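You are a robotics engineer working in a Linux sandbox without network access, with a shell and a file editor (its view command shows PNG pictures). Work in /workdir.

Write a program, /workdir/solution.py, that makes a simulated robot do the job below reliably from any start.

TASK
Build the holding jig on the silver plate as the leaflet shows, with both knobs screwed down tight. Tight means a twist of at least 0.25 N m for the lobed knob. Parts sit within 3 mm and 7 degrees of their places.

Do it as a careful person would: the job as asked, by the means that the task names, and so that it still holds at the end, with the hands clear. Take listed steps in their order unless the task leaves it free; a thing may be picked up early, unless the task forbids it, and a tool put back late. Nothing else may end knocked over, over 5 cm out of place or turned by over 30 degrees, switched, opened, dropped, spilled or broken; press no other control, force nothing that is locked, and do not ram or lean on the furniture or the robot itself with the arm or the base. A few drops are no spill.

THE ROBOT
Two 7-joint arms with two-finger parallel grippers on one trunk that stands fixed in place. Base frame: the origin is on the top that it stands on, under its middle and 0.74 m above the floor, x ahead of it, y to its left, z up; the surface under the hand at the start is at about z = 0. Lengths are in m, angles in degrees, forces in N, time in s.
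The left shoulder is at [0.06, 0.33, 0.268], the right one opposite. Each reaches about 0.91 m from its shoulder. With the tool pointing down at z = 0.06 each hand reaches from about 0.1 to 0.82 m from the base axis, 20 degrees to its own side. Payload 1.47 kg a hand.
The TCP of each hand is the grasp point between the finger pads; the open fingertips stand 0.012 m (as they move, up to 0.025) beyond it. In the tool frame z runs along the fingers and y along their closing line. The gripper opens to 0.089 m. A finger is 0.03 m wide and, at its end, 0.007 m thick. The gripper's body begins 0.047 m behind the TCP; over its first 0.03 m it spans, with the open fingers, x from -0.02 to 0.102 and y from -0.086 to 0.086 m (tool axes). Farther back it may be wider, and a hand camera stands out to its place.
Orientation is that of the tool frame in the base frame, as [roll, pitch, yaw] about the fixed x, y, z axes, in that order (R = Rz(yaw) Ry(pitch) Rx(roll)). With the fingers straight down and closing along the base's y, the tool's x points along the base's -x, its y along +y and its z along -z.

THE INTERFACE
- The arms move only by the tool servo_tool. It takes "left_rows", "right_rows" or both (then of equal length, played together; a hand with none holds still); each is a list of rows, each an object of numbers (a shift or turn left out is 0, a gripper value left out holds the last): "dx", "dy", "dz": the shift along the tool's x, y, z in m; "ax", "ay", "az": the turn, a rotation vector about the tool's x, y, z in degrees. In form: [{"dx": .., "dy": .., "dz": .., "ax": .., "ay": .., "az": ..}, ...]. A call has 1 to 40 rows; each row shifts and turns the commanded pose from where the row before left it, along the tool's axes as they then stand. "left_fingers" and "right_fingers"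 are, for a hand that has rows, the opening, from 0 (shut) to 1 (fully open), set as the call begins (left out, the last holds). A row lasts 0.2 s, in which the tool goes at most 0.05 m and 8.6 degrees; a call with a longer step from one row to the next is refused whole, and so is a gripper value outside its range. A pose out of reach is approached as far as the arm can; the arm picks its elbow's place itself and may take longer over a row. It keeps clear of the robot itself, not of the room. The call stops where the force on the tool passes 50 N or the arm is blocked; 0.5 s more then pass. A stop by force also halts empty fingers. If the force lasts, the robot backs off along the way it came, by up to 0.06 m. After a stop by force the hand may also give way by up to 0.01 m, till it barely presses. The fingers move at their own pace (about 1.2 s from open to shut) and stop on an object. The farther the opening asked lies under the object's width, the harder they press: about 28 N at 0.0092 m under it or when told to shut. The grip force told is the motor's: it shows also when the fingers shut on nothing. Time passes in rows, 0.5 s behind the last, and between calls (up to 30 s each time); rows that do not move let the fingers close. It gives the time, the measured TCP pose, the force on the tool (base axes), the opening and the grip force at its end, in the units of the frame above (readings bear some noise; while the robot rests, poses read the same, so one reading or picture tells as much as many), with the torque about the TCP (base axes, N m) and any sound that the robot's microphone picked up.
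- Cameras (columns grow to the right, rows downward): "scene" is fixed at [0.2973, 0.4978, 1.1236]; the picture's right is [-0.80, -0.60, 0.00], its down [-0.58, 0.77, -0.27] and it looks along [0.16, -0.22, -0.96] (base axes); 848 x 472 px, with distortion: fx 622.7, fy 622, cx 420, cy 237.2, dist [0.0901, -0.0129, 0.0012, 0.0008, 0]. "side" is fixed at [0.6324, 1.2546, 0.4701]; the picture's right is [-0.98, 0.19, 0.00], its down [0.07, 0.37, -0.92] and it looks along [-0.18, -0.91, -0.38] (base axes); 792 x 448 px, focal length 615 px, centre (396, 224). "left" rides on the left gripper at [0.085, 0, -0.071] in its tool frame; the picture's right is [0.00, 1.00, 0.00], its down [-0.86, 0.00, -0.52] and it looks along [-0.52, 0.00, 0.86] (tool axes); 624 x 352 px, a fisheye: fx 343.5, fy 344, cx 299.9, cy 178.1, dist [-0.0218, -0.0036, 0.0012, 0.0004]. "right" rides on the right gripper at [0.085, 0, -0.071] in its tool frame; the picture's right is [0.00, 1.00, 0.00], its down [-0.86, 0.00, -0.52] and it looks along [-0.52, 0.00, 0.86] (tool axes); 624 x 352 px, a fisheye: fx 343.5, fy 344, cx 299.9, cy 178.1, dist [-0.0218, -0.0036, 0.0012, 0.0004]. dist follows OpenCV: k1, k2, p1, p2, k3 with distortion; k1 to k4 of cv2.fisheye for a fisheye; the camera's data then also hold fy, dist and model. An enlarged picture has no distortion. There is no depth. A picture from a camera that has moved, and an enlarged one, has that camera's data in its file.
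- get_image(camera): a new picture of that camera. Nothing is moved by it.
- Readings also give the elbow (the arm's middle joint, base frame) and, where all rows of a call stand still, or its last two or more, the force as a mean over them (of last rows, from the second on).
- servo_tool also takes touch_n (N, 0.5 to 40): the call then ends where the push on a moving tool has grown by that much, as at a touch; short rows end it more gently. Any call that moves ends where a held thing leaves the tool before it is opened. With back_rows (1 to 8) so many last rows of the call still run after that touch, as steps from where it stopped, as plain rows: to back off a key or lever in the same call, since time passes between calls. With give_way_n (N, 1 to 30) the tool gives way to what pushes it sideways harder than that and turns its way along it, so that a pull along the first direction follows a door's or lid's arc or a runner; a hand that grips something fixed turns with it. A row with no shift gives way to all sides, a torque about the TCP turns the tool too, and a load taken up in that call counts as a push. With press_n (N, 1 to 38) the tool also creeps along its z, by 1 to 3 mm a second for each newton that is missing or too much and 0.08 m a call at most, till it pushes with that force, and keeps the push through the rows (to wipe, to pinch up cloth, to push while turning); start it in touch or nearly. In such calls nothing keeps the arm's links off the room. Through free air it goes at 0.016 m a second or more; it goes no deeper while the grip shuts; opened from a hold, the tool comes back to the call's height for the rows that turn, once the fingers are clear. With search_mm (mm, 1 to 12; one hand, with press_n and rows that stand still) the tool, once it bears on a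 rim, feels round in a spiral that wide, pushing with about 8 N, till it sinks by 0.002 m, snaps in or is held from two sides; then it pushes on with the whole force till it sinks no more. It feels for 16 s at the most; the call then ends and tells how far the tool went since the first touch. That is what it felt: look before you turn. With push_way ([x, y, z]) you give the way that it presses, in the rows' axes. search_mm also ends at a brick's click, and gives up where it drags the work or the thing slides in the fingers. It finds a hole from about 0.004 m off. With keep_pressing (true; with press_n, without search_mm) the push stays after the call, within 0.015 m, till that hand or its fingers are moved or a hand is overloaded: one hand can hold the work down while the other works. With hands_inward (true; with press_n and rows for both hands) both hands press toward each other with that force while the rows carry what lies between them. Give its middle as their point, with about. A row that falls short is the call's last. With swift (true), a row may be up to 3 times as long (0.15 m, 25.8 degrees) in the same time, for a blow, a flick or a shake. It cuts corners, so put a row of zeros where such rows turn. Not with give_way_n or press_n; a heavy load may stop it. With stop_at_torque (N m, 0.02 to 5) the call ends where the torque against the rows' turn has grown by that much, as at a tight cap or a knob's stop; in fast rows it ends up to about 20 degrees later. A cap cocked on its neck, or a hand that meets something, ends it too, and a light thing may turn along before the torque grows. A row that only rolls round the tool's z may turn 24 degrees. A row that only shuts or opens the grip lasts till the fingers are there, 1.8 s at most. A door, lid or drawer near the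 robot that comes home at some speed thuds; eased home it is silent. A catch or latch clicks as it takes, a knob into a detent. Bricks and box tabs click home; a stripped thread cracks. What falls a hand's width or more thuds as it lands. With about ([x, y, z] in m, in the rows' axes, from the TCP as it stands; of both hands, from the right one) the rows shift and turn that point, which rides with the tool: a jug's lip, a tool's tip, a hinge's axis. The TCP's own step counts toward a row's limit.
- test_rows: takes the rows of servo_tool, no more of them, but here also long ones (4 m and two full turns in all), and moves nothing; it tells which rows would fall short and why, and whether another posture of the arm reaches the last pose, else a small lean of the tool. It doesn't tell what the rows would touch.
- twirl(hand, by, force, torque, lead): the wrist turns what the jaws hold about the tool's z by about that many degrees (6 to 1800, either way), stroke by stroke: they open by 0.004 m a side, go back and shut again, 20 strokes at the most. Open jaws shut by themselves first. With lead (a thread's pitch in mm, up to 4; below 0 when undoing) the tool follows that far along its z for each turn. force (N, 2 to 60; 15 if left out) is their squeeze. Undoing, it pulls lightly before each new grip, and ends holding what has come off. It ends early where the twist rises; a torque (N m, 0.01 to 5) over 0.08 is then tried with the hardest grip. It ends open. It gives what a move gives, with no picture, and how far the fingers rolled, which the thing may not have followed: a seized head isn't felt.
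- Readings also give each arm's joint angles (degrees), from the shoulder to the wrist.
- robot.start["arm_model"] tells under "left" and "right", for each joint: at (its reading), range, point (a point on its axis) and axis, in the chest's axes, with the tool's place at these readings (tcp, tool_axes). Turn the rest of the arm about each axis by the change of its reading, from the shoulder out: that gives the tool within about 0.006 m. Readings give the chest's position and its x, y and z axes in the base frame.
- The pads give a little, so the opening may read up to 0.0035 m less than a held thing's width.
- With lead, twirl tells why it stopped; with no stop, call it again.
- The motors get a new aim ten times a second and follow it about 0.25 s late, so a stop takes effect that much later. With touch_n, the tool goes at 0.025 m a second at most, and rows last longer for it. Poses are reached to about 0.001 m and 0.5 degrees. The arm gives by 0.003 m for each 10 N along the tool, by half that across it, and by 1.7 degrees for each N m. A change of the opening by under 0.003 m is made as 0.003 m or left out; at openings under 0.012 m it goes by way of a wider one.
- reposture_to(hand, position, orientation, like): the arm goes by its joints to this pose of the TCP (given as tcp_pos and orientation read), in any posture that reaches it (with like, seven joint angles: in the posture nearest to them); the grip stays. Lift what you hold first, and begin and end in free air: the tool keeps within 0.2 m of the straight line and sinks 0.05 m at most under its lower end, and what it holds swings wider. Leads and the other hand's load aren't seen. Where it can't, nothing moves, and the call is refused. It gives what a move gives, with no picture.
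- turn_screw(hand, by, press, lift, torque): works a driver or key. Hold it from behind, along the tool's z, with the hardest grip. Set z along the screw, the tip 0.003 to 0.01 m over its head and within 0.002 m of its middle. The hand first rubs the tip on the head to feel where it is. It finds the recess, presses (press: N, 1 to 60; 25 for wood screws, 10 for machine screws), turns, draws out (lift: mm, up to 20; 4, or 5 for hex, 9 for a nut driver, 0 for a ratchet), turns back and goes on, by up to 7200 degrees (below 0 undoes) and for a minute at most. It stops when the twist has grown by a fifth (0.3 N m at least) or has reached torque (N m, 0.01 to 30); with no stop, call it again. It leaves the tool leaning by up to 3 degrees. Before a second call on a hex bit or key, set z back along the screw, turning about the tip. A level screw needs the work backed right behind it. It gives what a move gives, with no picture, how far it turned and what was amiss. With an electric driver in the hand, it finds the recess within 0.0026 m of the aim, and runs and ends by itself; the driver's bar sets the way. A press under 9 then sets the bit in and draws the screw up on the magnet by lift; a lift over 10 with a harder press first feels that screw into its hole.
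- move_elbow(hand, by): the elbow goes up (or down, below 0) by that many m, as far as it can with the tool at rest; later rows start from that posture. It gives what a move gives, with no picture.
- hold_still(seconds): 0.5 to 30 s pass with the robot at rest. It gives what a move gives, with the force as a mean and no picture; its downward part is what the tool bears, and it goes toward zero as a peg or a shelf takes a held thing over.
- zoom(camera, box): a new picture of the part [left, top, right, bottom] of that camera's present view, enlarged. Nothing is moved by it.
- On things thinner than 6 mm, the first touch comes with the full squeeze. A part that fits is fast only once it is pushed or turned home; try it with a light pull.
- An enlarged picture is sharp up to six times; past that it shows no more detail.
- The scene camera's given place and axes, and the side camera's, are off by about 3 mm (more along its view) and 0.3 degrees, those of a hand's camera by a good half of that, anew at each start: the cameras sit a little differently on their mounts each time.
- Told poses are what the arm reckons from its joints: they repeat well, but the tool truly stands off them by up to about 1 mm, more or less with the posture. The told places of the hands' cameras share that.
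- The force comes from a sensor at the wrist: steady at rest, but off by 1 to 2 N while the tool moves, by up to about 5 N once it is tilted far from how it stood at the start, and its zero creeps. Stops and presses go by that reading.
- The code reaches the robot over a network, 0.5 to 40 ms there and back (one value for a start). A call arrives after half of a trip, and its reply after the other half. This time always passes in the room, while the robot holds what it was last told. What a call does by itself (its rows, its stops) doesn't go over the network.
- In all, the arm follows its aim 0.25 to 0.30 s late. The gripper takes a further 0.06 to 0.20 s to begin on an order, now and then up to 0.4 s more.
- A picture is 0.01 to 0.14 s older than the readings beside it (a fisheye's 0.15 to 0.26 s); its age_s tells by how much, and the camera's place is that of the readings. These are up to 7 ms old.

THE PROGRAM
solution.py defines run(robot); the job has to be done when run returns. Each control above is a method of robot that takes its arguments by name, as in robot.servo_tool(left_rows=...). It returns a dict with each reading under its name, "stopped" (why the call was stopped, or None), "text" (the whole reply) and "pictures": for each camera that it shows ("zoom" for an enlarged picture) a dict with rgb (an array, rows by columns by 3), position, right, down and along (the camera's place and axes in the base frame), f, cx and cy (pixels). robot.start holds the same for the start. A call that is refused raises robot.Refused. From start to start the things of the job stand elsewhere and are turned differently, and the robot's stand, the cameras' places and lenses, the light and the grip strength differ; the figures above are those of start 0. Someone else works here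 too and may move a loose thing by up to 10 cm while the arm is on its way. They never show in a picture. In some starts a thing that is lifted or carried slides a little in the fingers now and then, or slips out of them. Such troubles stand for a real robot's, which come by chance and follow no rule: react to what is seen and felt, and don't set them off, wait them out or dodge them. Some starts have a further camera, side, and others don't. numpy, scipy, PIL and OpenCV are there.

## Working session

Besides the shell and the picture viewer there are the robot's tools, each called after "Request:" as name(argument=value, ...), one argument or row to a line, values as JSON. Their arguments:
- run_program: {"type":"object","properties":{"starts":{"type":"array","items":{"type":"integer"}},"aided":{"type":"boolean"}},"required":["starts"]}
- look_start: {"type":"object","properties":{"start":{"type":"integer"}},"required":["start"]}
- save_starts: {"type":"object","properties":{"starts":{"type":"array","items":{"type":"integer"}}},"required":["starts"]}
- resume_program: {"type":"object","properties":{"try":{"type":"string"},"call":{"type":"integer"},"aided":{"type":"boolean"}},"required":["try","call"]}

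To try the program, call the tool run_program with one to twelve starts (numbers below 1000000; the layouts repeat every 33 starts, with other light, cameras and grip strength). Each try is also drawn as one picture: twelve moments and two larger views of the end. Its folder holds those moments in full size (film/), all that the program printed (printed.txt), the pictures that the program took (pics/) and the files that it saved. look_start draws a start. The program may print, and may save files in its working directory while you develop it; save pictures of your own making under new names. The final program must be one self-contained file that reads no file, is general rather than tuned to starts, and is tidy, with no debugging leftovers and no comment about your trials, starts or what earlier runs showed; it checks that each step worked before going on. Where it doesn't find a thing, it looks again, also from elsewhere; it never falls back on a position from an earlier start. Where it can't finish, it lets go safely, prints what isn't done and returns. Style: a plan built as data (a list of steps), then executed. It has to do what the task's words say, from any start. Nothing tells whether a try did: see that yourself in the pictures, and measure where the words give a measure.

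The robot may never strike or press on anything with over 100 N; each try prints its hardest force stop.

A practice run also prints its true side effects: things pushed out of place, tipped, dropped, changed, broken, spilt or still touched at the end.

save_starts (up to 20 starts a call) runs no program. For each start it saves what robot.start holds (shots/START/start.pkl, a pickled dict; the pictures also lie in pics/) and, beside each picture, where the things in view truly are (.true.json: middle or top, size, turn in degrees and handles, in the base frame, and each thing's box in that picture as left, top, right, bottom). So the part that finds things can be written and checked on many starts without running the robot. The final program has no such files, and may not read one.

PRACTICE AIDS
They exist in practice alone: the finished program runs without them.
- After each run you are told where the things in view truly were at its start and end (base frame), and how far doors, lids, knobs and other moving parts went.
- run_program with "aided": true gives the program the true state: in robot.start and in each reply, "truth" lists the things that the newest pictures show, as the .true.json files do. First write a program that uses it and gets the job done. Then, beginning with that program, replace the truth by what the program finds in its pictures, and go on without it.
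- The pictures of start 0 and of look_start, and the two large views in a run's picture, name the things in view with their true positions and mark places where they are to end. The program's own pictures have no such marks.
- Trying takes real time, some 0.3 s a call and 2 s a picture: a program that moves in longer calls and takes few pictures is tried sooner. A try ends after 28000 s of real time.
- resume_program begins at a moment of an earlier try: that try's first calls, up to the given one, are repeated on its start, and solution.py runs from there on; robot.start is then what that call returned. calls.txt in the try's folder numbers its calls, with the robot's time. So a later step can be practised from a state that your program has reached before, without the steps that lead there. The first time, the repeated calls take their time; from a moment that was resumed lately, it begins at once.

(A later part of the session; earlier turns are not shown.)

```bash
cd /workdir && ls && wc -l src/*.py devtail.py build.py dv.py && cat build.py && cat devtail.py
```

```text
all.py
build.py
devlib.py
devtail.py
dimfit.py
dump.py
dv.py
exp.py
jstat.py
k0.py
meas.py
mont.py
parts_cal.py
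pics
plate_cal.py
plate_cal2.py
rect.py
resume.py
runs
shots
solution.py
src
start0
t.py
t2.py
trayposes.pkl
truth.py
v
x_resume.py
x_survey.py
x_touch.py
   256 src/a_geometry.py
   190 src/b_models.py
   271 src/c_vision.py
   183 src/d_layout.py
   242 src/e_planning.py
   138 src/f_arm.py
   344 src/g_bench.py
   386 src/h_fitter.py
    88 devtail.py
    10 build.py
    17 dv.py
  2125 total
# python build.py [final] | [dev script]
import glob,sys
src=''.join(open(f).read() for f in sorted(glob.glob('/workdir/src/*.py')))
if sys.argv[1:]==['final']:
    src=''.join(l for l in src.splitlines(True) if not l.rstrip().endswith('# DEV'))
else:
    src+=open('/workdir/devtail.py').read()
    for a in sys.argv[1:]: src+='\n'+(open(a).read() if a.endswith('.py') else a)+'\n'
open('/workdir/solution.py','w').write(src)
compile(src,'solution.py','exec');print(len(src.splitlines()),'lines')

# ---- dev instrumentation ----
import pickle as _pickle, time as _time
_LOG=[];_ST={'robot':None,'t':0,'views':[],'quiet':False}
def _fmt(x):
    if isinstance(x,Thing):
        p=x.pose;return '%s[%s y%.1f t%.1f]'%(x.part.name if x.part else 'thing',' '.join('%.1f'%v for v in x.centre/MM),np.degrees(np.arctan2(p[1,0],p[0,0])),angle_between(p[:3,2],UP))
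    if isinstance(x,(float,np.floating)): return '%.2f'%x
    if isinstance(x,np.ndarray): return '('+' '.join('%.2f'%v for v in x.ravel())+')'
    if isinstance(x,tuple): return '('+' '.join(map(_fmt,x))+')'
    return str(x)
def note(*a):
    line='%.0f #%d '%(_ST['t'],len(_ST['views'])-1)+' '.join(map(_fmt,a))
    if _ST['robot'] is None:
        if not _ST['quiet']: print(line)
    else:
        with open('log.txt','a') as f: f.write(line+'\n')
def _pack(th): return (th.part.name if th.part else {PLATE:'plate',TRAY:'tray',LEAFLET:'leaflet'}.get(th.model,'unknown'),th.pose)
def _unpack(x):
    n,p=x
    for q in PARTS:
        if q.name==n: return q.at(p)
    return Thing({'plate':PLATE,'tray':TRAY,'leaflet':LEAFLET,'unknown':UNKNOWN}[n],p)
_call=Hand.call
def _call2(self,control,**a):
    t=_ST['t'];r=_call(self,control,**a);_ST['t']=self.reading['t']
    if _ST['robot'] is not None:
        with open('moves.txt','a') as f:
            o={k:(len(v) if k.endswith('rows') else np.round(v,2).tolist() if not isinstance(v,str) else v) for k,v in a.items()}
            f.write('%.1f %s %s -> %s F%s M%s gap%.1f q%s %s\n'%(_ST['t'],control,o,self.read('tcp_pos').tolist(),self.read('force').tolist(),self.read('moment').tolist(),self.gap,self.read('joint angles').round().astype(int).tolist(),(self.reading['text'][:400].replace('\n',' | ') if control!='servo_tool' or 'search_mm' in a else r or '')))
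    return r
Hand.call=_call2
_view=Hand.view
def _view2(self,picture):
    v=_view(self,picture);b=_ST.get('bench')
    rec=dict(picture={k:x for k,x in picture.items()},pose=v.pose,tool=self.pose,gap=self.gap,t=_ST['t'],things=[_pack(x) for x in (b.jig+b.trays+b.stock if b and b.plate else [])],truth=_ST.get('truth'))
    _ST['views'].append(1)
    if _ST['robot'] is not None:
        rec['picture']['rgb']=cv2.imencode('.png',picture['rgb'])[1]
        with open('views.pkl','ab') as f: _pickle.dump(rec,f)
    return v
Hand.view=_view2
class _Spy:
    def __init__(s,r): s._r=r;s.start=r.start;s.Refused=r.Refused
    def __getattr__(s,n):
        def f(**a):
            r=getattr(s._r,n)(**a);_ST['truth']=r.get('truth');return r
        return f
_binit=Bench.__init__
def _binit2(self,robot,*a):
    _ST['robot']=robot;_ST['bench']=self;_binit(self,_Spy(robot),*a)
Bench.__init__=_binit2
def load_views(path):
    out=[]
    with open(path+'/views.pkl','rb') as f:
        while True:
            try: r=_pickle.load(f)
            except EOFError: break
            r['picture']['rgb']=cv2.imdecode(r['picture']['rgb'],1)
            v=View(r['picture'],r['pose'],[Thing(fingers(round(r['gap'])),r['tool'])]);v.tool=r['tool'];v.things=[_unpack(x) for x in r['things']];v.t=r['t'];v.truth=r['truth'];v.gap=r['gap']
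            out.append(v)
    return out

_fit_part=Fitter.fit_part
def _fit_part2(self,step):
    b=self.bench;n=PLAN.index(step)
    note('=== STEP',n,step.side,step.part.name)
    if _ST['robot'] is not None:
        with open('state%d.pkl'%n,'wb') as f: _pickle.dump(dict(t=_ST['t'],n=n,plate=b.plate.pose,trays=[_pack(x) for x in b.trays],leaflets=[_pack(x) for x in b.leaflets],stock=[_pack(x) for x in b.stock],strangers=[_pack(x) for x in b.strangers],mount=b.hand.mount_error,mask=cv2.imencode('.png',b.overview.bench)[1].tobytes()),f)
    if n>=_ST.get('stop',99): raise Setback('dev stop')
    return _fit_part(self,step)
Fitter.fit_part=_fit_part2
def _resume(robot,blob):
    import base64
    s=_pickle.loads(base64.b64decode(blob))
    def stow(b):
        b.fixtures.append(Hand(robot,'right').outline())
    def survey(b):
        Bench.survey=old
        b.plate=Thing(PLATE,s['plate'])
        for k in ('trays','leaflets','stock','strangers'): setattr(b,k,[_unpack(x) for x in s[k]])
        b.hand.mount_error=s['mount'];b.built=[(st.part,st.seat) for st in PLAN[:s['n']]]
        b.overview=Overview.__new__(Overview);b.overview.grid=Grid(4*MM);b.overview.bench=cv2.imdecode(np.frombuffer(s['mask'],np.uint8),0)
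    old=Bench.survey;Bench.survey=survey;Bench.stow_right_arm=stow
    fp=Fitter.fit_part
    Fitter.fit_part=lambda self,step: fp(self,step) if PLAN.index(step)>=s['n'] else None
    _run(robot)
_run=run
```

```bash
cd /workdir && cat src/a_geometry.py src/b_models.py
```

```text
"""Builds the holding jig on the silver plate, in the order of the leaflet.

Every thing on the bench has a small solid model.  Models are fitted to the edges in the hand
camera's pictures, grasps and paths are checked against a height map made of the same models,
and parts are seated by feel.  The left arm does the work; the right arm keeps out of its way.
"""
from contextlib import suppress
from dataclasses import dataclass
from functools import cache, cached_property, lru_cache
from itertools import product

import cv2
import numpy as np
from scipy.ndimage import maximum_filter1d
from scipy.optimize import least_squares
from scipy.spatial import ConvexHull
from scipy.spatial.transform import Rotation

MM = 0.001
UP = np.array([0.0, 0.0, 1.0])


class Setback(Exception):
    """A step did not work out and may be tried again."""


# ---------------------------------------------------------------------------------------------
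# Poses (4 x 4 matrices) and solid models
# ---------------------------------------------------------------------------------------------

def shift(x=0.0, y=0.0, z=0.0):
    pose = np.eye(4)
    pose[:3, 3] = x, y, z
    return pose


def at(x=0.0, y=0.0, z=0.0):
    """A shift given in millimetres."""
    return shift(x * MM, y * MM, z * MM)


def spin(rotation_vector):
    pose = np.eye(4)
    pose[:3, :3] = cv2.Rodrigues(np.asarray(rotation_vector, float))[0]
    return pose


def turn(axis, degrees, about=np.zeros(3)):
    rotation = spin(np.eye(3)["xyz".index(axis)] * np.radians(degrees))
    rotation[:3, 3] = about - rotation[:3, :3] @ about
    return rotation


def inverse(pose):
    result = np.eye(4)
    result[:3, :3] = pose[:3, :3].T
    result[:3, 3] = -pose[:3, :3].T @ pose[:3, 3]
    return result


def carry(pose, points):
    return np.asarray(points) @ pose[:3, :3].T + pose[:3, 3]


def unit(vectors):
    vectors = np.asarray(vectors, float)
    return vectors / (np.linalg.norm(vectors, axis=-1, keepdims=True) + 1e-12)


def angle_between(a, b):
    return np.degrees(np.arccos(np.clip(unit(a) @ unit(b), -1.0, 1.0)))


def rotation_between(a, b):
    """Rotation vector (radians, in a's axes) that turns pose a into pose b."""
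    return Rotation.from_matrix(a[:3, :3].T @ b[:3, :3]).as_rotvec()


def apart(a, b):
    """The distance (millimetres) and the angle (degrees) between two poses."""
    return (np.linalg.norm(a[:3, 3] - b[:3, 3]) / MM,
            np.degrees(np.linalg.norm(rotation_between(a, b))))


def blend(a, b, share):
    return shift(*share * (b[:3, 3] - a[:3, 3])) @ a @ spin(share * rotation_between(a, b))


def flattened(pose):
    """A pose set level on the bench."""
    return shift(*pose[:2, 3]) @ turn("z", np.degrees(np.arctan2(pose[1, 0], pose[0, 0])))


def nudge(pose, pivot, step):
    """The pose shifted by step[:3] and turned by step[3:] about a point."""
    return shift(*(pivot + step[:3])) @ spin(step[3:]) @ shift(*-pivot) @ pose


def spread(starts, ends, spacing):
    """Points along line segments, and for each point the index of its segment."""
    counts = np.maximum(1, np.round(np.linalg.norm(ends - starts, axis=1) / spacing)).astype(int)
    index = np.repeat(np.arange(len(starts)), counts)
    along = (np.arange(len(index)) - (np.cumsum(counts) - counts)[index] + 0.5) / counts[index]
    return starts[index] + along[:, None] * (ends - starts)[index], index


class Solid:
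    """A nearly convex body, skinned over a stack of rings that are given in millimetres."""

    def __init__(self, rings, colour, pose=np.eye(4)):
        self.rings = carry(pose, np.asarray(rings, float) * MM)
        self.colour = colour
        self.corners = self.rings.reshape(-1, 3)
        hull = ConvexHull(self.corners)
        self.planes = np.unique(hull.equations.round(6), axis=0)
        self.volume = hull.volume
        self.centre = (self.corners.min(0) + self.corners.max(0)) / 2
        self.radius = np.linalg.norm(self.corners - self.centre, axis=1).max()

    def segments(self):
        """The mesh's edges: starts, ends, and the normals of the faces on either side."""
        rings, middle = self.rings, self.corners.mean(0)
        ahead = np.roll(rings, -1, axis=1)
        sides = unit(np.cross(ahead[1:] - rings[:-1], rings[1:] - ahead[:-1]))
        sides *= np.sign(np.sum(sides * (rings[1:] - middle), axis=-1, keepdims=True))
        cap = unit(np.cross(rings[0], ahead[0]).sum(0))
        cap = np.broadcast_to(cap * np.sign(cap @ (rings[0].mean(0) - middle)), rings[:1].shape)
        faces = np.concatenate([cap, sides, -cap])
        pairs = ((rings, rings[:-1]), (ahead, rings[1:]), (faces[:-1], sides),
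                 (faces[1:], np.roll(sides, 1, axis=1)))
        return [np.concatenate(pair).reshape(-1, 3) for pair in pairs]

    def skin(self, spacing):
        """Points all over the surface."""
        rings = self.rings
        stack = np.concatenate([rings[:1] * 0 + rings[0].mean(0), rings,
                                rings[:1] * 0 + rings[-1].mean(0)])
        loops = []
        for a, b in zip(stack[:-1], stack[1:]):
            count = int(np.linalg.norm(b - a, axis=1).max() / spacing) + 2
            loops.extend(np.linspace(a, b, count))
        loops = np.array(loops)
        points = spread(loops.reshape(-1, 3), np.roll(loops, -1, axis=1).reshape(-1, 3), spacing)[0]
        points = np.vstack([self.corners, points])
        return points[np.unique(np.round(points / (0.7 * spacing)), axis=0, return_index=True)[1]]

    def crossed(self, origins, rays, first=0.0, last=1.0):
        """Which of the lines origin + t * ray run through the solid for first < t < last."""
        depth = origins @ self.planes[:, :3].T + self.planes[:, 3] + 0.2 * MM
        rate = rays @ self.planes[:, :3].T
        t = -depth / np.where(np.abs(rate) < 1e-12, 1e-12, rate)
        enter = np.where(rate <= -1e-12, t, first).max(1, initial=first)
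        leave = np.where(rate > -1e-12, t, last).min(1, initial=last)
        return enter < leave


def circle(radius, z, count=32):
    angles = np.arange(count) * 2 * np.pi / count
    return np.c_[radius * np.cos(angles), radius * np.sin(angles), np.full(count, float(z))]


def rod(radius, low, high, colour, chamfers=(0, 0), pose=np.eye(4)):
    """A cylinder along z, with chamfers at its lower and upper end."""
    below, above = chamfers
    profile = [(radius - below, low), (radius, low + below), (radius, high - above),
               (radius - above, high)]
    count = 32 if radius > 4.5 else 16
    return Solid([circle(r, z, count) for r, z in dict.fromkeys(profile)], colour, pose)


def slab(outline, low, high, colour, pose=np.eye(4)):
    """A polygon in the xy plane, drawn out from one height to another."""
    return Solid([[(x, y, z) for x, y in outline] for z in (low, high)], colour, pose)


def block(xs, ys, zs, colour, pose=np.eye(4), corner=0):
    """A box whose upright edges may be rounded."""
    arc = np.linspace(0, 90, 5 if corner else 1)
    centres = [(xs[1] - corner, ys[1] - corner), (xs[0] + corner, ys[1] - corner),
               (xs[0] + corner, ys[0] + corner), (xs[1] - corner, ys[0] + corner)]
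    outline = [(x + corner * np.cos(a), y + corner * np.sin(a))
               for i, (x, y) in enumerate(centres) for a in np.radians(90 * i + arc)]
    return slab(outline, *zs, colour, pose)


def dowel(x):
    """A steel pin under a part's foot."""
    return rod(3, -11, 0, "metal", (1.5, 0), at(x))


def bore(radius, chamfer, pose):
    """The rims of a hole that opens along the z axis of a pose."""
    rims = [circle(radius + chamfer, 0), circle(radius, -chamfer)]
    return [(carry(pose, rim * MM), pose[:3, 2]) for rim in rims[:2 if chamfer else 1]]


class Model:
    """Solids and hole rims, with points along their edges for matching to pictures."""

    def __init__(self, solids, rims=(), spacing=1.5 * MM):
        self.solids = solids
        self.corners = np.vstack([solid.corners for solid in solids])
        self.centre = (self.corners.min(0) + self.corners.max(0)) / 2
        self.radius = np.linalg.norm(self.corners - self.centre, axis=1).max()
        self.small = self.radius < 60 * MM
        groups = [solid.segments() for solid in solids]
        groups += [[rim, np.roll(rim, -1, axis=0)] + [np.tile(normal, (len(rim), 1))] * 2
                   for rim, normal in rims]
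        owner = np.concatenate([np.full(len(group[0]), i) for i, group in enumerate(groups)])
        starts, ends, left, right = (np.vstack(column) for column in zip(*groups))
        self.points, index = spread(starts, ends, spacing)
        self.seg = (index, starts, ends)  # DEV
        self.tangents = unit(ends - starts)[index]
        self.left, self.right, self.owner = left[index], right[index], owner[index]
        self.is_rim = self.owner >= len(solids)
        self.is_crease = np.sum(self.left * self.right, axis=1) < np.cos(np.radians(28))
        length = np.linalg.norm(ends - starts, axis=1) / np.bincount(index)
        self.share = np.minimum(length[index] / spacing, 1.0)

    @cached_property
    def skin(self):
        return np.vstack([solid.skin(3 * MM) for solid in self.solids])

    def hides(self, points, rays, first=0.0, last=1.0, owner=None):
        """Which lines of sight (in the model's frame) the solids block, but for a point's own."""
        hidden = np.zeros(len(points), bool)
        directions = unit(rays)
        for i, solid in enumerate(self.solids):
            near = np.linalg.norm(np.cross(solid.centre - points, directions), axis=1) < solid.radius
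            near &= ~hidden if owner is None else ~hidden & (owner != i)
            if near.any():
                hidden[near] = solid.crossed(points[near], rays[near], first, last)
        return hidden


@dataclass(eq=False)
class Thing:
    """A model at a pose in the base frame; for a part of the jig, also its kind."""
    model: Model
    pose: np.ndarray
    part: "Part" = None

    @property
    def centre(self):
        return carry(self.pose, self.model.centre)

    def hides(self, points, eye):
        back = inverse(self.pose)
        points = carry(back, points)
        return self.model.hides(points, carry(back, eye) - points)

    def holds(self, points, depth):
        """Which points lie at least so deep within the thing."""
        points = carry(inverse(self.pose), points)
        return np.any([(points @ solid.planes[:, :3].T + solid.planes[:, 3]).max(1) < -depth
                       for solid in self.model.solids], axis=0)


# ---------------------------------------------------------------------------------------------
# The things of the job (all sizes in millimetres)
# ---------------------------------------------------------------------------------------------

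UNDERSIDE = turn("x", 180)
HALF_TURN = turn("z", 180)
ROUND = [turn("z", angle) for angle in range(0, 360, 15)]


@dataclass(eq=False)
class Part:
    """A kind of part.  Its origin lies at its foot, and it goes in against its z axis."""
    name: str
    model: Model
    nest: np.ndarray    # its pose in a parts tray
    entry: float        # how far above its seat it first meets what takes it
    grips: list         # frames whose y axis is a line along which its first solid can be held
    twins: tuple = (np.eye(4),)  # the motions that leave it looking the same
    slack: float = 0.0  # how far above its seat it is let go, to slide home by itself
    lookalikes: tuple = ()  # the motions that leave it looking nearly the same
    pitch: float = 0.0  # of its thread, if it is screwed on

    def at(self, pose):
        return Thing(self.model, pose, self)

    @cached_property
    def centre_of_mass(self):
        solids = self.model.solids
        masses = [solid.volume * (2.5 if solid.colour == "metal" else 1) for solid in solids]
        return np.average([solid.corners.mean(0) for solid in solids], 0, masses)

    @cached_property
    def rests(self):
        """The ways it can lie on a level surface, as (pose, whether it lies firmly) pairs."""
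        points = self.model.corners - self.centre_of_mass
        planes = np.unique(ConvexHull(points).equations.round(5), axis=0)
        rests, known = [], []
        for plane in planes[np.argsort(-planes[:, 3])]:
            up = -plane[:3]
            stands = (planes[:, :3] @ (up * plane[3]) + planes[:, 3]).max() < 0.05 * MM
            if not stands or any(angle_between(up, other) < 12 for other in known):
                continue
            ups = [twin[:3, :3] @ up for twin in self.twins]
            known += ups
            up = min(ups, key=lambda option: round(abs(option[1]), 2))
            pose = laid(self.model, Rotation.align_vectors([UP], [up])[0].as_matrix())
            rocked = [(turn("x", 10) @ heading @ pose)[2, :3] for heading in ROUND]
            heights = -(points @ np.transpose(rocked)).min(0)
            rests.append((pose, heights.min() > -plane[3] - 0.1 * MM))
        return rests


def laid(model, axes):
    """The pose with these axes in which a model touches z = 0, its middle over the origin."""
    pose = np.eye(4)
    pose[:3, :3] = axes
    pose[:3, 3] = -(axes @ model.centre)
    pose[2, 3] = -(model.corners @ axes[2]).min()
    return pose


def lobes(z, inset):
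    angles = np.arange(48) * np.pi / 24
    ring = circle(1, z, 48)
    ring[:, :2] *= (17.5 - inset + 1.37 * np.cos(6 * angles))[:, None]
    return ring


HOLDER_BLOCK = at(0, -5.1, 12.1) @ turn("x", -20)
HOLDER_MOUTH = HOLDER_BLOCK @ at(z=26.2)

POST = Part(
    "stop post",
    Model([rod(7.5, 0, 62, "pale", (1.5, 1.5)), rod(4, -11.7, 0, "metal", (1.5, 0))]),
    nest=at(123, 0, 22.4), entry=12, grips=ROUND[:1], twins=ROUND)
RISER = Part(
    "riser block",
    Model([block((-18, 18), (-18, 18), (0, 30), "blue"), dowel(-11), dowel(11)],
          bore(6.4, 1.2, at(z=30))),
    nest=at(100, 64, 22.4), entry=11, grips=ROUND[::6], twins=ROUND[::12],
    lookalikes=ROUND[6:7])
CELL = Part(
    "load cell",
    Model([rod(16, 0, 5, "metal", (1.1, 0)), rod(16, 5, 10, "metal"),
           rod(16, 10, 15, "metal", (0, 1.1)), rod(5, 15, 22, "metal", (0, 1.5)),
           rod(6, -9, 0, "metal", (1.5, 0))]),
    nest=at(0, 0, 22.4), entry=9, grips=ROUND[:1], twins=ROUND)
PAD = Part(
    "rest pad",
    Model([rod(20, 0, 13, "black", (0, 1.5))], bore(5.4, 1.5, UNDERSIDE)),
    nest=at(96, -64, 22.4), entry=7, grips=ROUND[:1], twins=ROUND)
HOLDER = Part(
    "probe holder",
    Model([block((-14.9, 14.9), (-14, 14), (0, 26.2), "blue", HOLDER_BLOCK),
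           block((-18, 18), (-20.1, 17.9), (0, 6.8), "blue"),
           slab([(6.8, -18.1), (6.8, 8), (16.8, -18.1)], -14.5, 14.5, "blue", turn("y", -90)),
           dowel(-11), dowel(11)], bore(9.5, 1.7, HOLDER_MOUTH)),
    nest=at(12, 66, 22.4), entry=11, grips=[HOLDER_BLOCK @ twin for twin in ROUND[::6]])
PROBE = Part(
    "touch probe",
    Model([rod(9, 0, 53, "blue", (1.8, 0)), rod(8, 53, 64, "metal", (0, 1)),
           rod(4, 64, 74, "metal", (0, 2))]),
    nest=at(63, 0, 4.4), entry=20, grips=ROUND[:1], twins=ROUND)
TOWER = Part(
    "clamp tower",
    Model([block((-24.1, 11.9), (-15, 15), (0, 72), "blue"), dowel(-15),
           rod(2.5, 72, 80.8, "metal", (0, 1), at(-15))],
          bore(4.5, 1.7, at(z=72)) + bore(4.5, 1.7, UNDERSIDE)),
    nest=at(-72, 66, 22.4), entry=102, grips=ROUND[::6])
ARM = Part(
    "clamp arm",
    Model([block((-22.3, 46.4), (-8.9, 8.9), (0, 12), "metal", corner=2.5),
           rod(5, -6, 0, "blue", (1.1, 0), at(39.7))],
          [rim for face in (at(z=12), UNDERSIDE)
           for rim in bore(4.7, 1, face) + bore(2.9, 1, at(-15) @ face)]),
    nest=at(-98, 0, 29.4), entry=30, grips=[turn("x", angle) for angle in (0, 90, 180, 270)])
WASHER = Part(
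    "brass washer",
    Model([rod(11.5, 0, 6, "metal", (0.5, 0.5))],
          bore(4.5, 1, at(z=6)) + bore(4.5, 1, UNDERSIDE), spacing=MM),
    nest=at(-80, -64, 29.4), entry=18, grips=ROUND[:1],
    twins=ROUND + [twin @ at(z=6) @ UNDERSIDE for twin in ROUND], slack=3)
KNOB = Part(
    "lobed knob",
    Model([Solid([lobes(9, 1.9), lobes(10.9, 0), lobes(19.8, 0), lobes(21.7, 1.9)], "black"),
           rod(8.75, 0, 9, "black")]),
    nest=at(8, -64, 22.4) @ turn("z", 30), entry=12, grips=ROUND[2:3], twins=ROUND[::4],
    pitch=1.25)
PARTS = [POST, RISER, CELL, PAD, HOLDER, PROBE, TOWER, ARM, WASHER, KNOB]

PLATE_HOLES = [(44, 71, 5), (33, 18, 4), (55, 18, 4), (115, 18, 4), (33, -57, 4), (55, -57, 4)]
PLATE = Model(
    [block((-135, 135), (-85, 85), (0, 18), "pale")]
    + [rod(4, 18, 120, "metal", (0, 1.5), at(x, 18)) for x in (-100, 100)],
    [rim for x, y, radius in PLATE_HOLES for side in (-1, 1)
     for rim in bore(radius, 0, at(side * x, y, 18))], spacing=2.5 * MM)
TRAY_HOLES = [(1, 66, 3.7), (23, 66, 3.7), (89, 64, 3.7), (111, 64, 3.7), (0, 0, 6.7)]
TRAY = Model([block((-126.6, 143.1), (-92, 91.7), (0, 22.4), "green", corner=4)],
             [rim for x, y, radius in TRAY_HOLES for rim in bore(radius, 0, at(x, y, 22.4))],
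             spacing=3 * MM)
LEAFLET = Model([block((-208, 208), (-154, 154), (-4, 0), "pale", turn("x", 60) @ at(y=154))],
                spacing=8 * MM)
LEAFLET_AND_WALL = Model([block((-218, 218), (0, 320), (-4, 10), "pale", turn("x", 60)),
                          block((-1000, 1000), (135, 600), (0, 950), "pale")], spacing=1)
ROBOT = Model([rod(64, 0, 88, "pale"), block((-125, 84), (-32, 32), (85, 116), "black"),
               block((-140, 24), (-24, 24), (116, 400), "black")]
              + [rod(70, 0, 350, "pale", pose=at(60, y)) for y in (-330, 330)], spacing=1)
UNKNOWN = Model([rod(36, 0, 55, "pale")], spacing=1)

FULL_OPENING = 88.8
HAND_BODY = [block((-21, 21), (-53, 53), (-75, -47), "pale"),
             block((-56, 30), (-53, 53), (-120, -75), "pale"),
             block((72, 110), (-15, 15), (-100, -60), "black")]
HAND_CAMERA = at(85, 0, -71) @ turn("y", -31.1) @ turn("z", 90)


def fingertip(opening):
    """How far the fingertips stand beyond the TCP; the fingers swing out on links."""
    return np.sqrt(55 ** 2 - (35.465 - (FULL_OPENING - opening) / 2) ** 2) - 30


@cache
def fingers(opening):
    """The fingers and their links in the tool frame."""
    tip, half = fingertip(opening), opening / 2
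    pad = [(tip - 39, -15.5), (tip - 4, -15.5), (tip - 1.2, -14.3), (tip, -11.5),
           (tip, 11.5), (tip - 1.2, 14.3), (tip - 4, 15.5), (tip - 39, 15.5)]
    knuckle = min(half + 52, 86)
    link = [(tip - 38, half + 4), (tip - 39, half + 19), (tip - 54, half + 35),
            (tip - 64, knuckle), (-85, knuckle), (-85, 10), (tip - 60, half - 4)]
    solids = []
    for side in (np.eye(4), HALF_TURN):
        across = side @ turn("y", -90)
        solids += [slab(pad, half, half + 6.6, "black", across @ turn("x", -90)),
                   block((-9.5, 9.5), (half + 6, half + 13.7), (tip - 48, tip - 8), "black", side),
                   slab(link, -14, 14, "black", across)]
    return Model(solids, spacing=1)


@cache
def hand_points(*openings):
    """Points on the hand and wrist, in the tool frame, for keeping them clear of things."""
    solids = [(solid, 13) for solid in HAND_BODY]
    solids += [(solid, 9) for solid in fingers(max(openings)).solids[2::3]]
    solids += [(solid, 6) for solid in fingers(max(openings)).solids[1::3]]
    solids += [(solid, 6) for opening in openings for solid in fingers(opening).solids[::3]]
    points = [solid.skin(spacing * MM) for solid, spacing in solids]
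    return np.vstack(points + [circle(66, z, 16) * MM for z in (-200, -250, -300)])
```

```bash
cd /workdir && cat src/c_vision.py
```

```text
# ---------------------------------------------------------------------------------------------
# Pictures, and fitting models to them
# ---------------------------------------------------------------------------------------------

class Camera:
    """Where a camera stands (x right, y down, z along its view) and how its lens draws."""

    def __init__(self, picture, pose=None):
        if pose is None:
            axes = np.column_stack([picture[key] for key in ("right", "down", "along")])
            pose = shift(*picture["position"])
            pose[:3, :3] = Rotation.from_matrix(axes).as_matrix()
        self.pose = pose
        self.picture = picture
        self.focal = np.array([picture["f"], picture.get("fy", picture["f"])], float)
        self.middle = np.array([picture["cx"], picture["cy"]], float)
        self.size = np.array(picture["rgb"].shape[1::-1])

    @property
    def eye(self):
        return self.pose[:3, 3]

    def project(self, points):
        local = (np.asarray(points) - self.eye) @ self.pose[:3, :3]
        lens = self.picture.get("model")
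        if lens == "fisheye":
            off_axis = np.hypot(local[..., 0], local[..., 1]) + 1e-12
            angle = np.arctan2(off_axis, local[..., 2])
            bent = angle * np.polyval([*self.picture["dist"][::-1], 1], np.minimum(angle, 1.3) ** 2)
            return local[..., :2] * (bent / off_axis)[..., None] * self.focal + self.middle
        flat = local[..., :2] / np.maximum(local[..., 2:], 1e-3)
        if lens is not None:
            k1, k2, p1, p2, k3 = self.picture["dist"]
            x, y = flat[..., 0], flat[..., 1]
            r2 = np.minimum(x * x + y * y, 2.0)
            gain = 1 + r2 * (k1 + r2 * (k2 + r2 * k3))
            flat = np.stack([x * gain + 2 * p1 * x * y + p2 * (r2 + 2 * x * x),
                             y * gain + p1 * (r2 + 2 * y * y) + 2 * p2 * x * y], axis=-1)
        return flat * self.focal + self.middle

    def shows(self, pixels, border=2):
        return np.all((pixels > border) & (pixels < self.size - border), axis=-1)

    def pixels_per_metre(self, point):
        return self.focal[0] / np.linalg.norm(point - self.eye)


def sample(image, pixels):
    """Image values at pixel places (a grid of them), zero outside."""
    grid = (pixels - 0.5).astype(np.float32)
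    return cv2.remap(image, grid[..., 0], grid[..., 1], cv2.INTER_LINEAR)


def ramp(values, low, high):
    return np.clip((values - low) / (high - low), 0.0, 1.0)


def blueness(rgb):
    return ramp((rgb[..., 2] - rgb[..., 0]) / (rgb[..., 2] + rgb[..., 0] + 12), 0.10, 0.26)


DIRECTIONS = 8
COLOUR_MAPS = {"blue": DIRECTIONS, "black": DIRECTIONS + 2, "pale": DIRECTIONS + 4}


class View(Camera):
    """A picture, with the things that were in front of the camera when it was taken."""

    def __init__(self, picture, pose=None, screens=()):
        super().__init__(picture, pose)
        self.screens = list(screens)
        self.rgb = picture["rgb"].astype(np.float32)
        self.level = max(float(np.percentile(self.rgb.mean(2), 70)), 30.0)
        self.tone = np.log(self.rgb / self.level + 0.2)

    @cached_property
    def half_maps(self):
        return self.maps(0.5)

    def maps(self, scale):
        """Shrunken maps of edges by direction, then of each colour and its absence."""
        def shrunk(image):
            return cv2.resize(image, None, fx=scale, fy=scale, interpolation=cv2.INTER_AREA)

        tone, rgb = cv2.GaussianBlur(shrunk(self.tone), (0, 0), 0.6), shrunk(self.rgb)
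        gx, gy = (cv2.Sobel(tone, cv2.CV_32F, *order, scale=0.125) for order in ((1, 0), (0, 1)))
        strength = np.sqrt(np.mean(gx * gx + gy * gy, axis=2)) + 1e-6
        layers = []
        for angle in np.arange(DIRECTIONS) * np.pi / DIRECTIONS:
            across = np.sqrt(np.mean((gx * np.cos(angle) + gy * np.sin(angle)) ** 2, axis=2))
            edge = (across / strength) ** 6 * strength / (strength + 0.05)
            layers.append(cv2.GaussianBlur(edge.astype(np.float32), (0, 0), 0.7))
        blue = blueness(rgb)
        black = ramp(rgb.mean(2) / self.level, 0.62, 0.42) * (1 - blue)
        pale = 1 - np.maximum(blue, black)
        return np.array(layers + [blue, 1 - blue, black, 1 - black, pale, 1 - pale], np.float32)


@dataclass
class Edges:
    """The edge points of a model that a view shows."""
    index: np.ndarray
    points: np.ndarray
    pixels: np.ndarray
    normals: np.ndarray
    outline: np.ndarray
    weights: np.ndarray


def visible_edges(model, pose, view, screens=(), every=1):
    eye = carry(inverse(pose), view.eye)
    rays = eye - model.points
    left, right = (np.einsum("ij,ij->i", rays, n) > 0 for n in (model.left, model.right))
    index = np.flatnonzero((left != right) | (left & (model.is_crease | model.is_rim)))[::every]
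    points = carry(pose, model.points[index])
    index = index[view.shows(view.project(points), 4) & ((points[:, 2] > 1.5 * MM) | model.small)]
    starts = model.points[index] + 2 * MM * unit(rays[index]) * model.is_rim[index, None]
    index = index[~model.hides(starts, rays[index], owner=model.owner[index])]
    for screen in (*view.screens, *screens) if len(index) else ():
        index = index[~screen.hides(carry(pose, model.points[index]), view.eye)]
    local = model.points[index]
    outward = unit(np.cross(model.tangents[index], rays[index]))
    outward *= np.where(np.einsum("ij,ij->i", outward, model.left[index] + model.right[index]) < 0,
                        -1.0, 1.0)[:, None]
    beside = local + 1.2 * MM * outward
    outline = (left != right)[index] & ~model.hides(beside, eye - beside, first=-1.0)
    points = carry(pose, local)
    pixels = view.project(points)
    along = unit(view.project(carry(pose, local + 0.1 * MM * model.tangents[index])) - pixels)
    normals = along[:, ::-1] * (1, -1)
    normals *= np.where(np.sum(normals * (view.project(carry(pose, beside)) - pixels), 1) < 0,
                        -1.0, 1.0)[:, None]
    foreshortened = np.linalg.norm(np.cross(model.tangents[index], unit(rays[index])), axis=1)
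    weights = np.where(outline, 1.0, np.where(model.is_rim[index], 0.8, 0.4))
    return Edges(index, points, pixels, normals, outline,
                 weights * model.share[index] * foreshortened)


def template(model, edges, pixels_per_mm):
    """Pixel places, map numbers and weights that say what a model looks like in a view."""
    angle = np.arctan2(edges.normals[:, 1], edges.normals[:, 0])
    places, layers = [edges.pixels], [np.round(angle / np.pi * DIRECTIONS).astype(int) % DIRECTIONS]
    weights = [edges.weights]
    colours = np.array([solid.colour for solid in model.solids] + [""])
    colours = colours[np.minimum(model.owner[edges.index], len(model.solids))]
    for colour, layer in COLOUR_MAPS.items():
        chosen = edges.outline & (colours == colour)
        sides = ((-1.5, 0), (-4.0, 0), (2.0, 1)) if colour != "pale" else ((-2.0, 0),)
        for reach, absent in sides:
            places.append(edges.pixels[chosen] + edges.normals[chosen] * reach * pixels_per_mm)
            layers.append(np.full(chosen.sum(), layer + absent))
            weights.append(edges.weights[chosen] * (0.5 if absent else 0.25))
    return np.vstack(places), np.concatenate(layers), np.concatenate(weights)


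def search(model, views, poses, offsets, screens=(), grain=1.0 * MM, keep=1, every=1):
    """Tries every pose at every offset, and returns the best as (score, pose) pairs."""
    scores = np.zeros((len(poses), len(offsets)))
    totals = np.zeros(len(poses))
    centre = carry(poses[0], model.centre)
    for view in views:
        density = view.pixels_per_metre(centre)
        scale = min(1.0, 1.0 / (density * grain))
        moves = np.round((view.project(centre + offsets) - view.project(centre)) * scale).astype(int)
        moves, back = np.unique(moves, axis=0, return_inverse=True)
        pad = int(np.abs(moves).max() + 5 * MM * density * scale) + 2
        maps = np.pad(view.maps(scale), ((0, 0), (pad, pad), (pad, pad)))
        _, height, width = maps.shape
        steps = moves[:, 1] * width + moves[:, 0]
        for i, pose in enumerate(poses):
            edges = visible_edges(model, pose, view, screens, every)
            places, layers, weights = template(model, edges, density * MM)
            column, row = (np.floor(places * scale).astype(int) + pad).T
            cells = (layers * height + row) * width + column
            scores[i] += (maps.ravel()[steps[:, None] + cells] @ weights)[back.ravel()]
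            totals[i] += weights.sum()
    scores /= totals[:, None] + 8.0 / every
    best = scores.argmax(1)
    order = np.argsort(-scores.max(1))[:keep]
    return [(scores[i, best[i]], shift(*offsets[best[i]]) @ poses[i]) for i in order]


def find_edges(view, edges, reach):
    """For each edge point: how far off (pixels) the picture's edge lies, and how clear it is."""
    if not len(edges.pixels):
        return np.zeros(0), np.zeros(0)
    density = view.pixels_per_metre(edges.points.mean(0))
    step = max(0.5, reach * density / 10)
    offsets = np.arange(-14, 15) * step
    across = edges.pixels[:, None] + offsets[None, :, None] * edges.normals[:, None]
    along = edges.normals[:, None, ::-1] * (1, -1) * max(1.0, 0.3 * MM * density)
    profile = np.mean([sample(view.rgb, across + k * along) for k in (-1.5, -0.5, 0.5, 1.5)], 0)
    profile = cv2.GaussianBlur(profile, (7, 1), max(0.7, 0.8 / step))
    change = profile[:, 4:] - profile[:, :-4]
    slope = np.linalg.norm(change, axis=2)
    contrast = np.sqrt(np.mean((change / (profile[:, 2:-2] + 0.2 * view.level)) ** 2, axis=2))
    contrast *= view.shows(across[:, 2:-2], 2 + 2 * step)
    before, middle, after = slope[:, :-2], slope[:, 1:-1], slope[:, 2:]
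    contrast = contrast[:, 1:-1] * ((middle >= before) & (middle > after))
    offsets = offsets[3:-3]
    best = (np.sqrt(contrast) * np.exp(-0.5 * (offsets / (6 * step)) ** 2)).argmax(1)
    rows = np.arange(len(best))
    a, b, c = before[rows, best], middle[rows, best], after[rows, best]
    fine = np.clip((a - c) / (2 * np.minimum(a - 2 * b + c, -1e-6)), -0.5, 0.5)
    return offsets[best] + fine * step, ramp(contrast[rows, best], 0.04, 0.2)


def freedom(millimetres, degrees, frame=np.eye(4)):
    """How firmly a fit is tied to its first guess, from the leeway along a frame's axes."""
    leeway = np.r_[np.multiply(millimetres, MM), np.radians(degrees)]
    axes = np.kron(np.eye(2), frame[:3, :3])
    return axes @ np.diag(leeway ** -2.0) @ axes.T


def level(millimetres, degrees):
    """Ties for a thing that stands on a level surface."""
    return freedom((millimetres, millimetres, 0.3), (0.05, 0.05, degrees))


def fit(things, views, ties, screens=(), reaches=(2.5, 1.5, 1.0, 0.7, 0.5), guess=None):
    """Moves things, as one rigid body, onto the edges in the views; returns that motion.

    The motion is tied to none at all; its search may begin at a guess.
    """
    pivot = np.mean([thing.centre for thing in things], axis=0)
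    state = np.zeros(6)
    if guess is not None:
        state = np.r_[carry(guess, pivot) - pivot, rotation_between(np.eye(4), guess)]
    for reach in reaches:
        rows, misses, weights = [], [], []
        motion = nudge(np.eye(4), pivot, state)
        moved = [Thing(thing.model, motion @ thing.pose) for thing in things]
        for view, thing in product(views, moved):
            others = [other for other in moved if other is not thing]
            edges = visible_edges(thing.model, thing.pose, view, (*screens, *others))
            offsets, clarity = find_edges(view, edges, reach * MM)
            slopes = np.column_stack([
                np.sum((view.project(edges.points + 1e-5 * axis) - edges.pixels) * edges.normals, 1)
                for axis in np.eye(3)]) / 1e-5
            density = np.linalg.norm(slopes, axis=1)
            slopes /= density[:, None]
            rows.append(np.c_[slopes, np.cross(edges.points - pivot - state[:3], slopes)])
            misses.append(offsets / density)
            weights.append(edges.weights * clarity)
        rows, misses, weights = np.vstack(rows), np.concatenate(misses), np.concatenate(weights)
        weights *= 30 * len(views) / max(weights.sum(), 30 * len(views)) / (0.2 * MM) ** 2
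        step = np.zeros(6)
        for _ in range(5):
            robust = weights / (1 + ((misses - rows @ step) / (0.35 * reach * MM)) ** 2) ** 2
            step = np.linalg.solve(rows.T * robust @ rows + ties, rows.T * robust @ misses - ties @ state)
        state += step
    return nudge(np.eye(4), pivot, state)


def agreement(thing, views, screens=(), tolerance=0.45):
    """The share of a thing's edges and colours that the views bear out, from 0 to 1."""
    found = total = 0.0
    for view in views:
        edges = visible_edges(thing.model, thing.pose, view, screens)
        density = view.pixels_per_metre(thing.centre)
        offsets, clarity = find_edges(view, edges, 2.2 * tolerance * MM)
        close = np.exp(-0.5 * (offsets / max(tolerance * MM * density, 0.7)) ** 2)
        places, layers, weights = template(thing.model, edges, density * MM)
        count = len(offsets)
        cells = np.clip(places[count:] * 0.5, 0, view.size // 2 - 1).astype(int)
        colours = view.half_maps[layers[count:], cells[:, 1], cells[:, 0]]
        found += weights @ np.r_[close * clarity, colours]
        total += weights.sum()
    return found / (total + 8.0)
```

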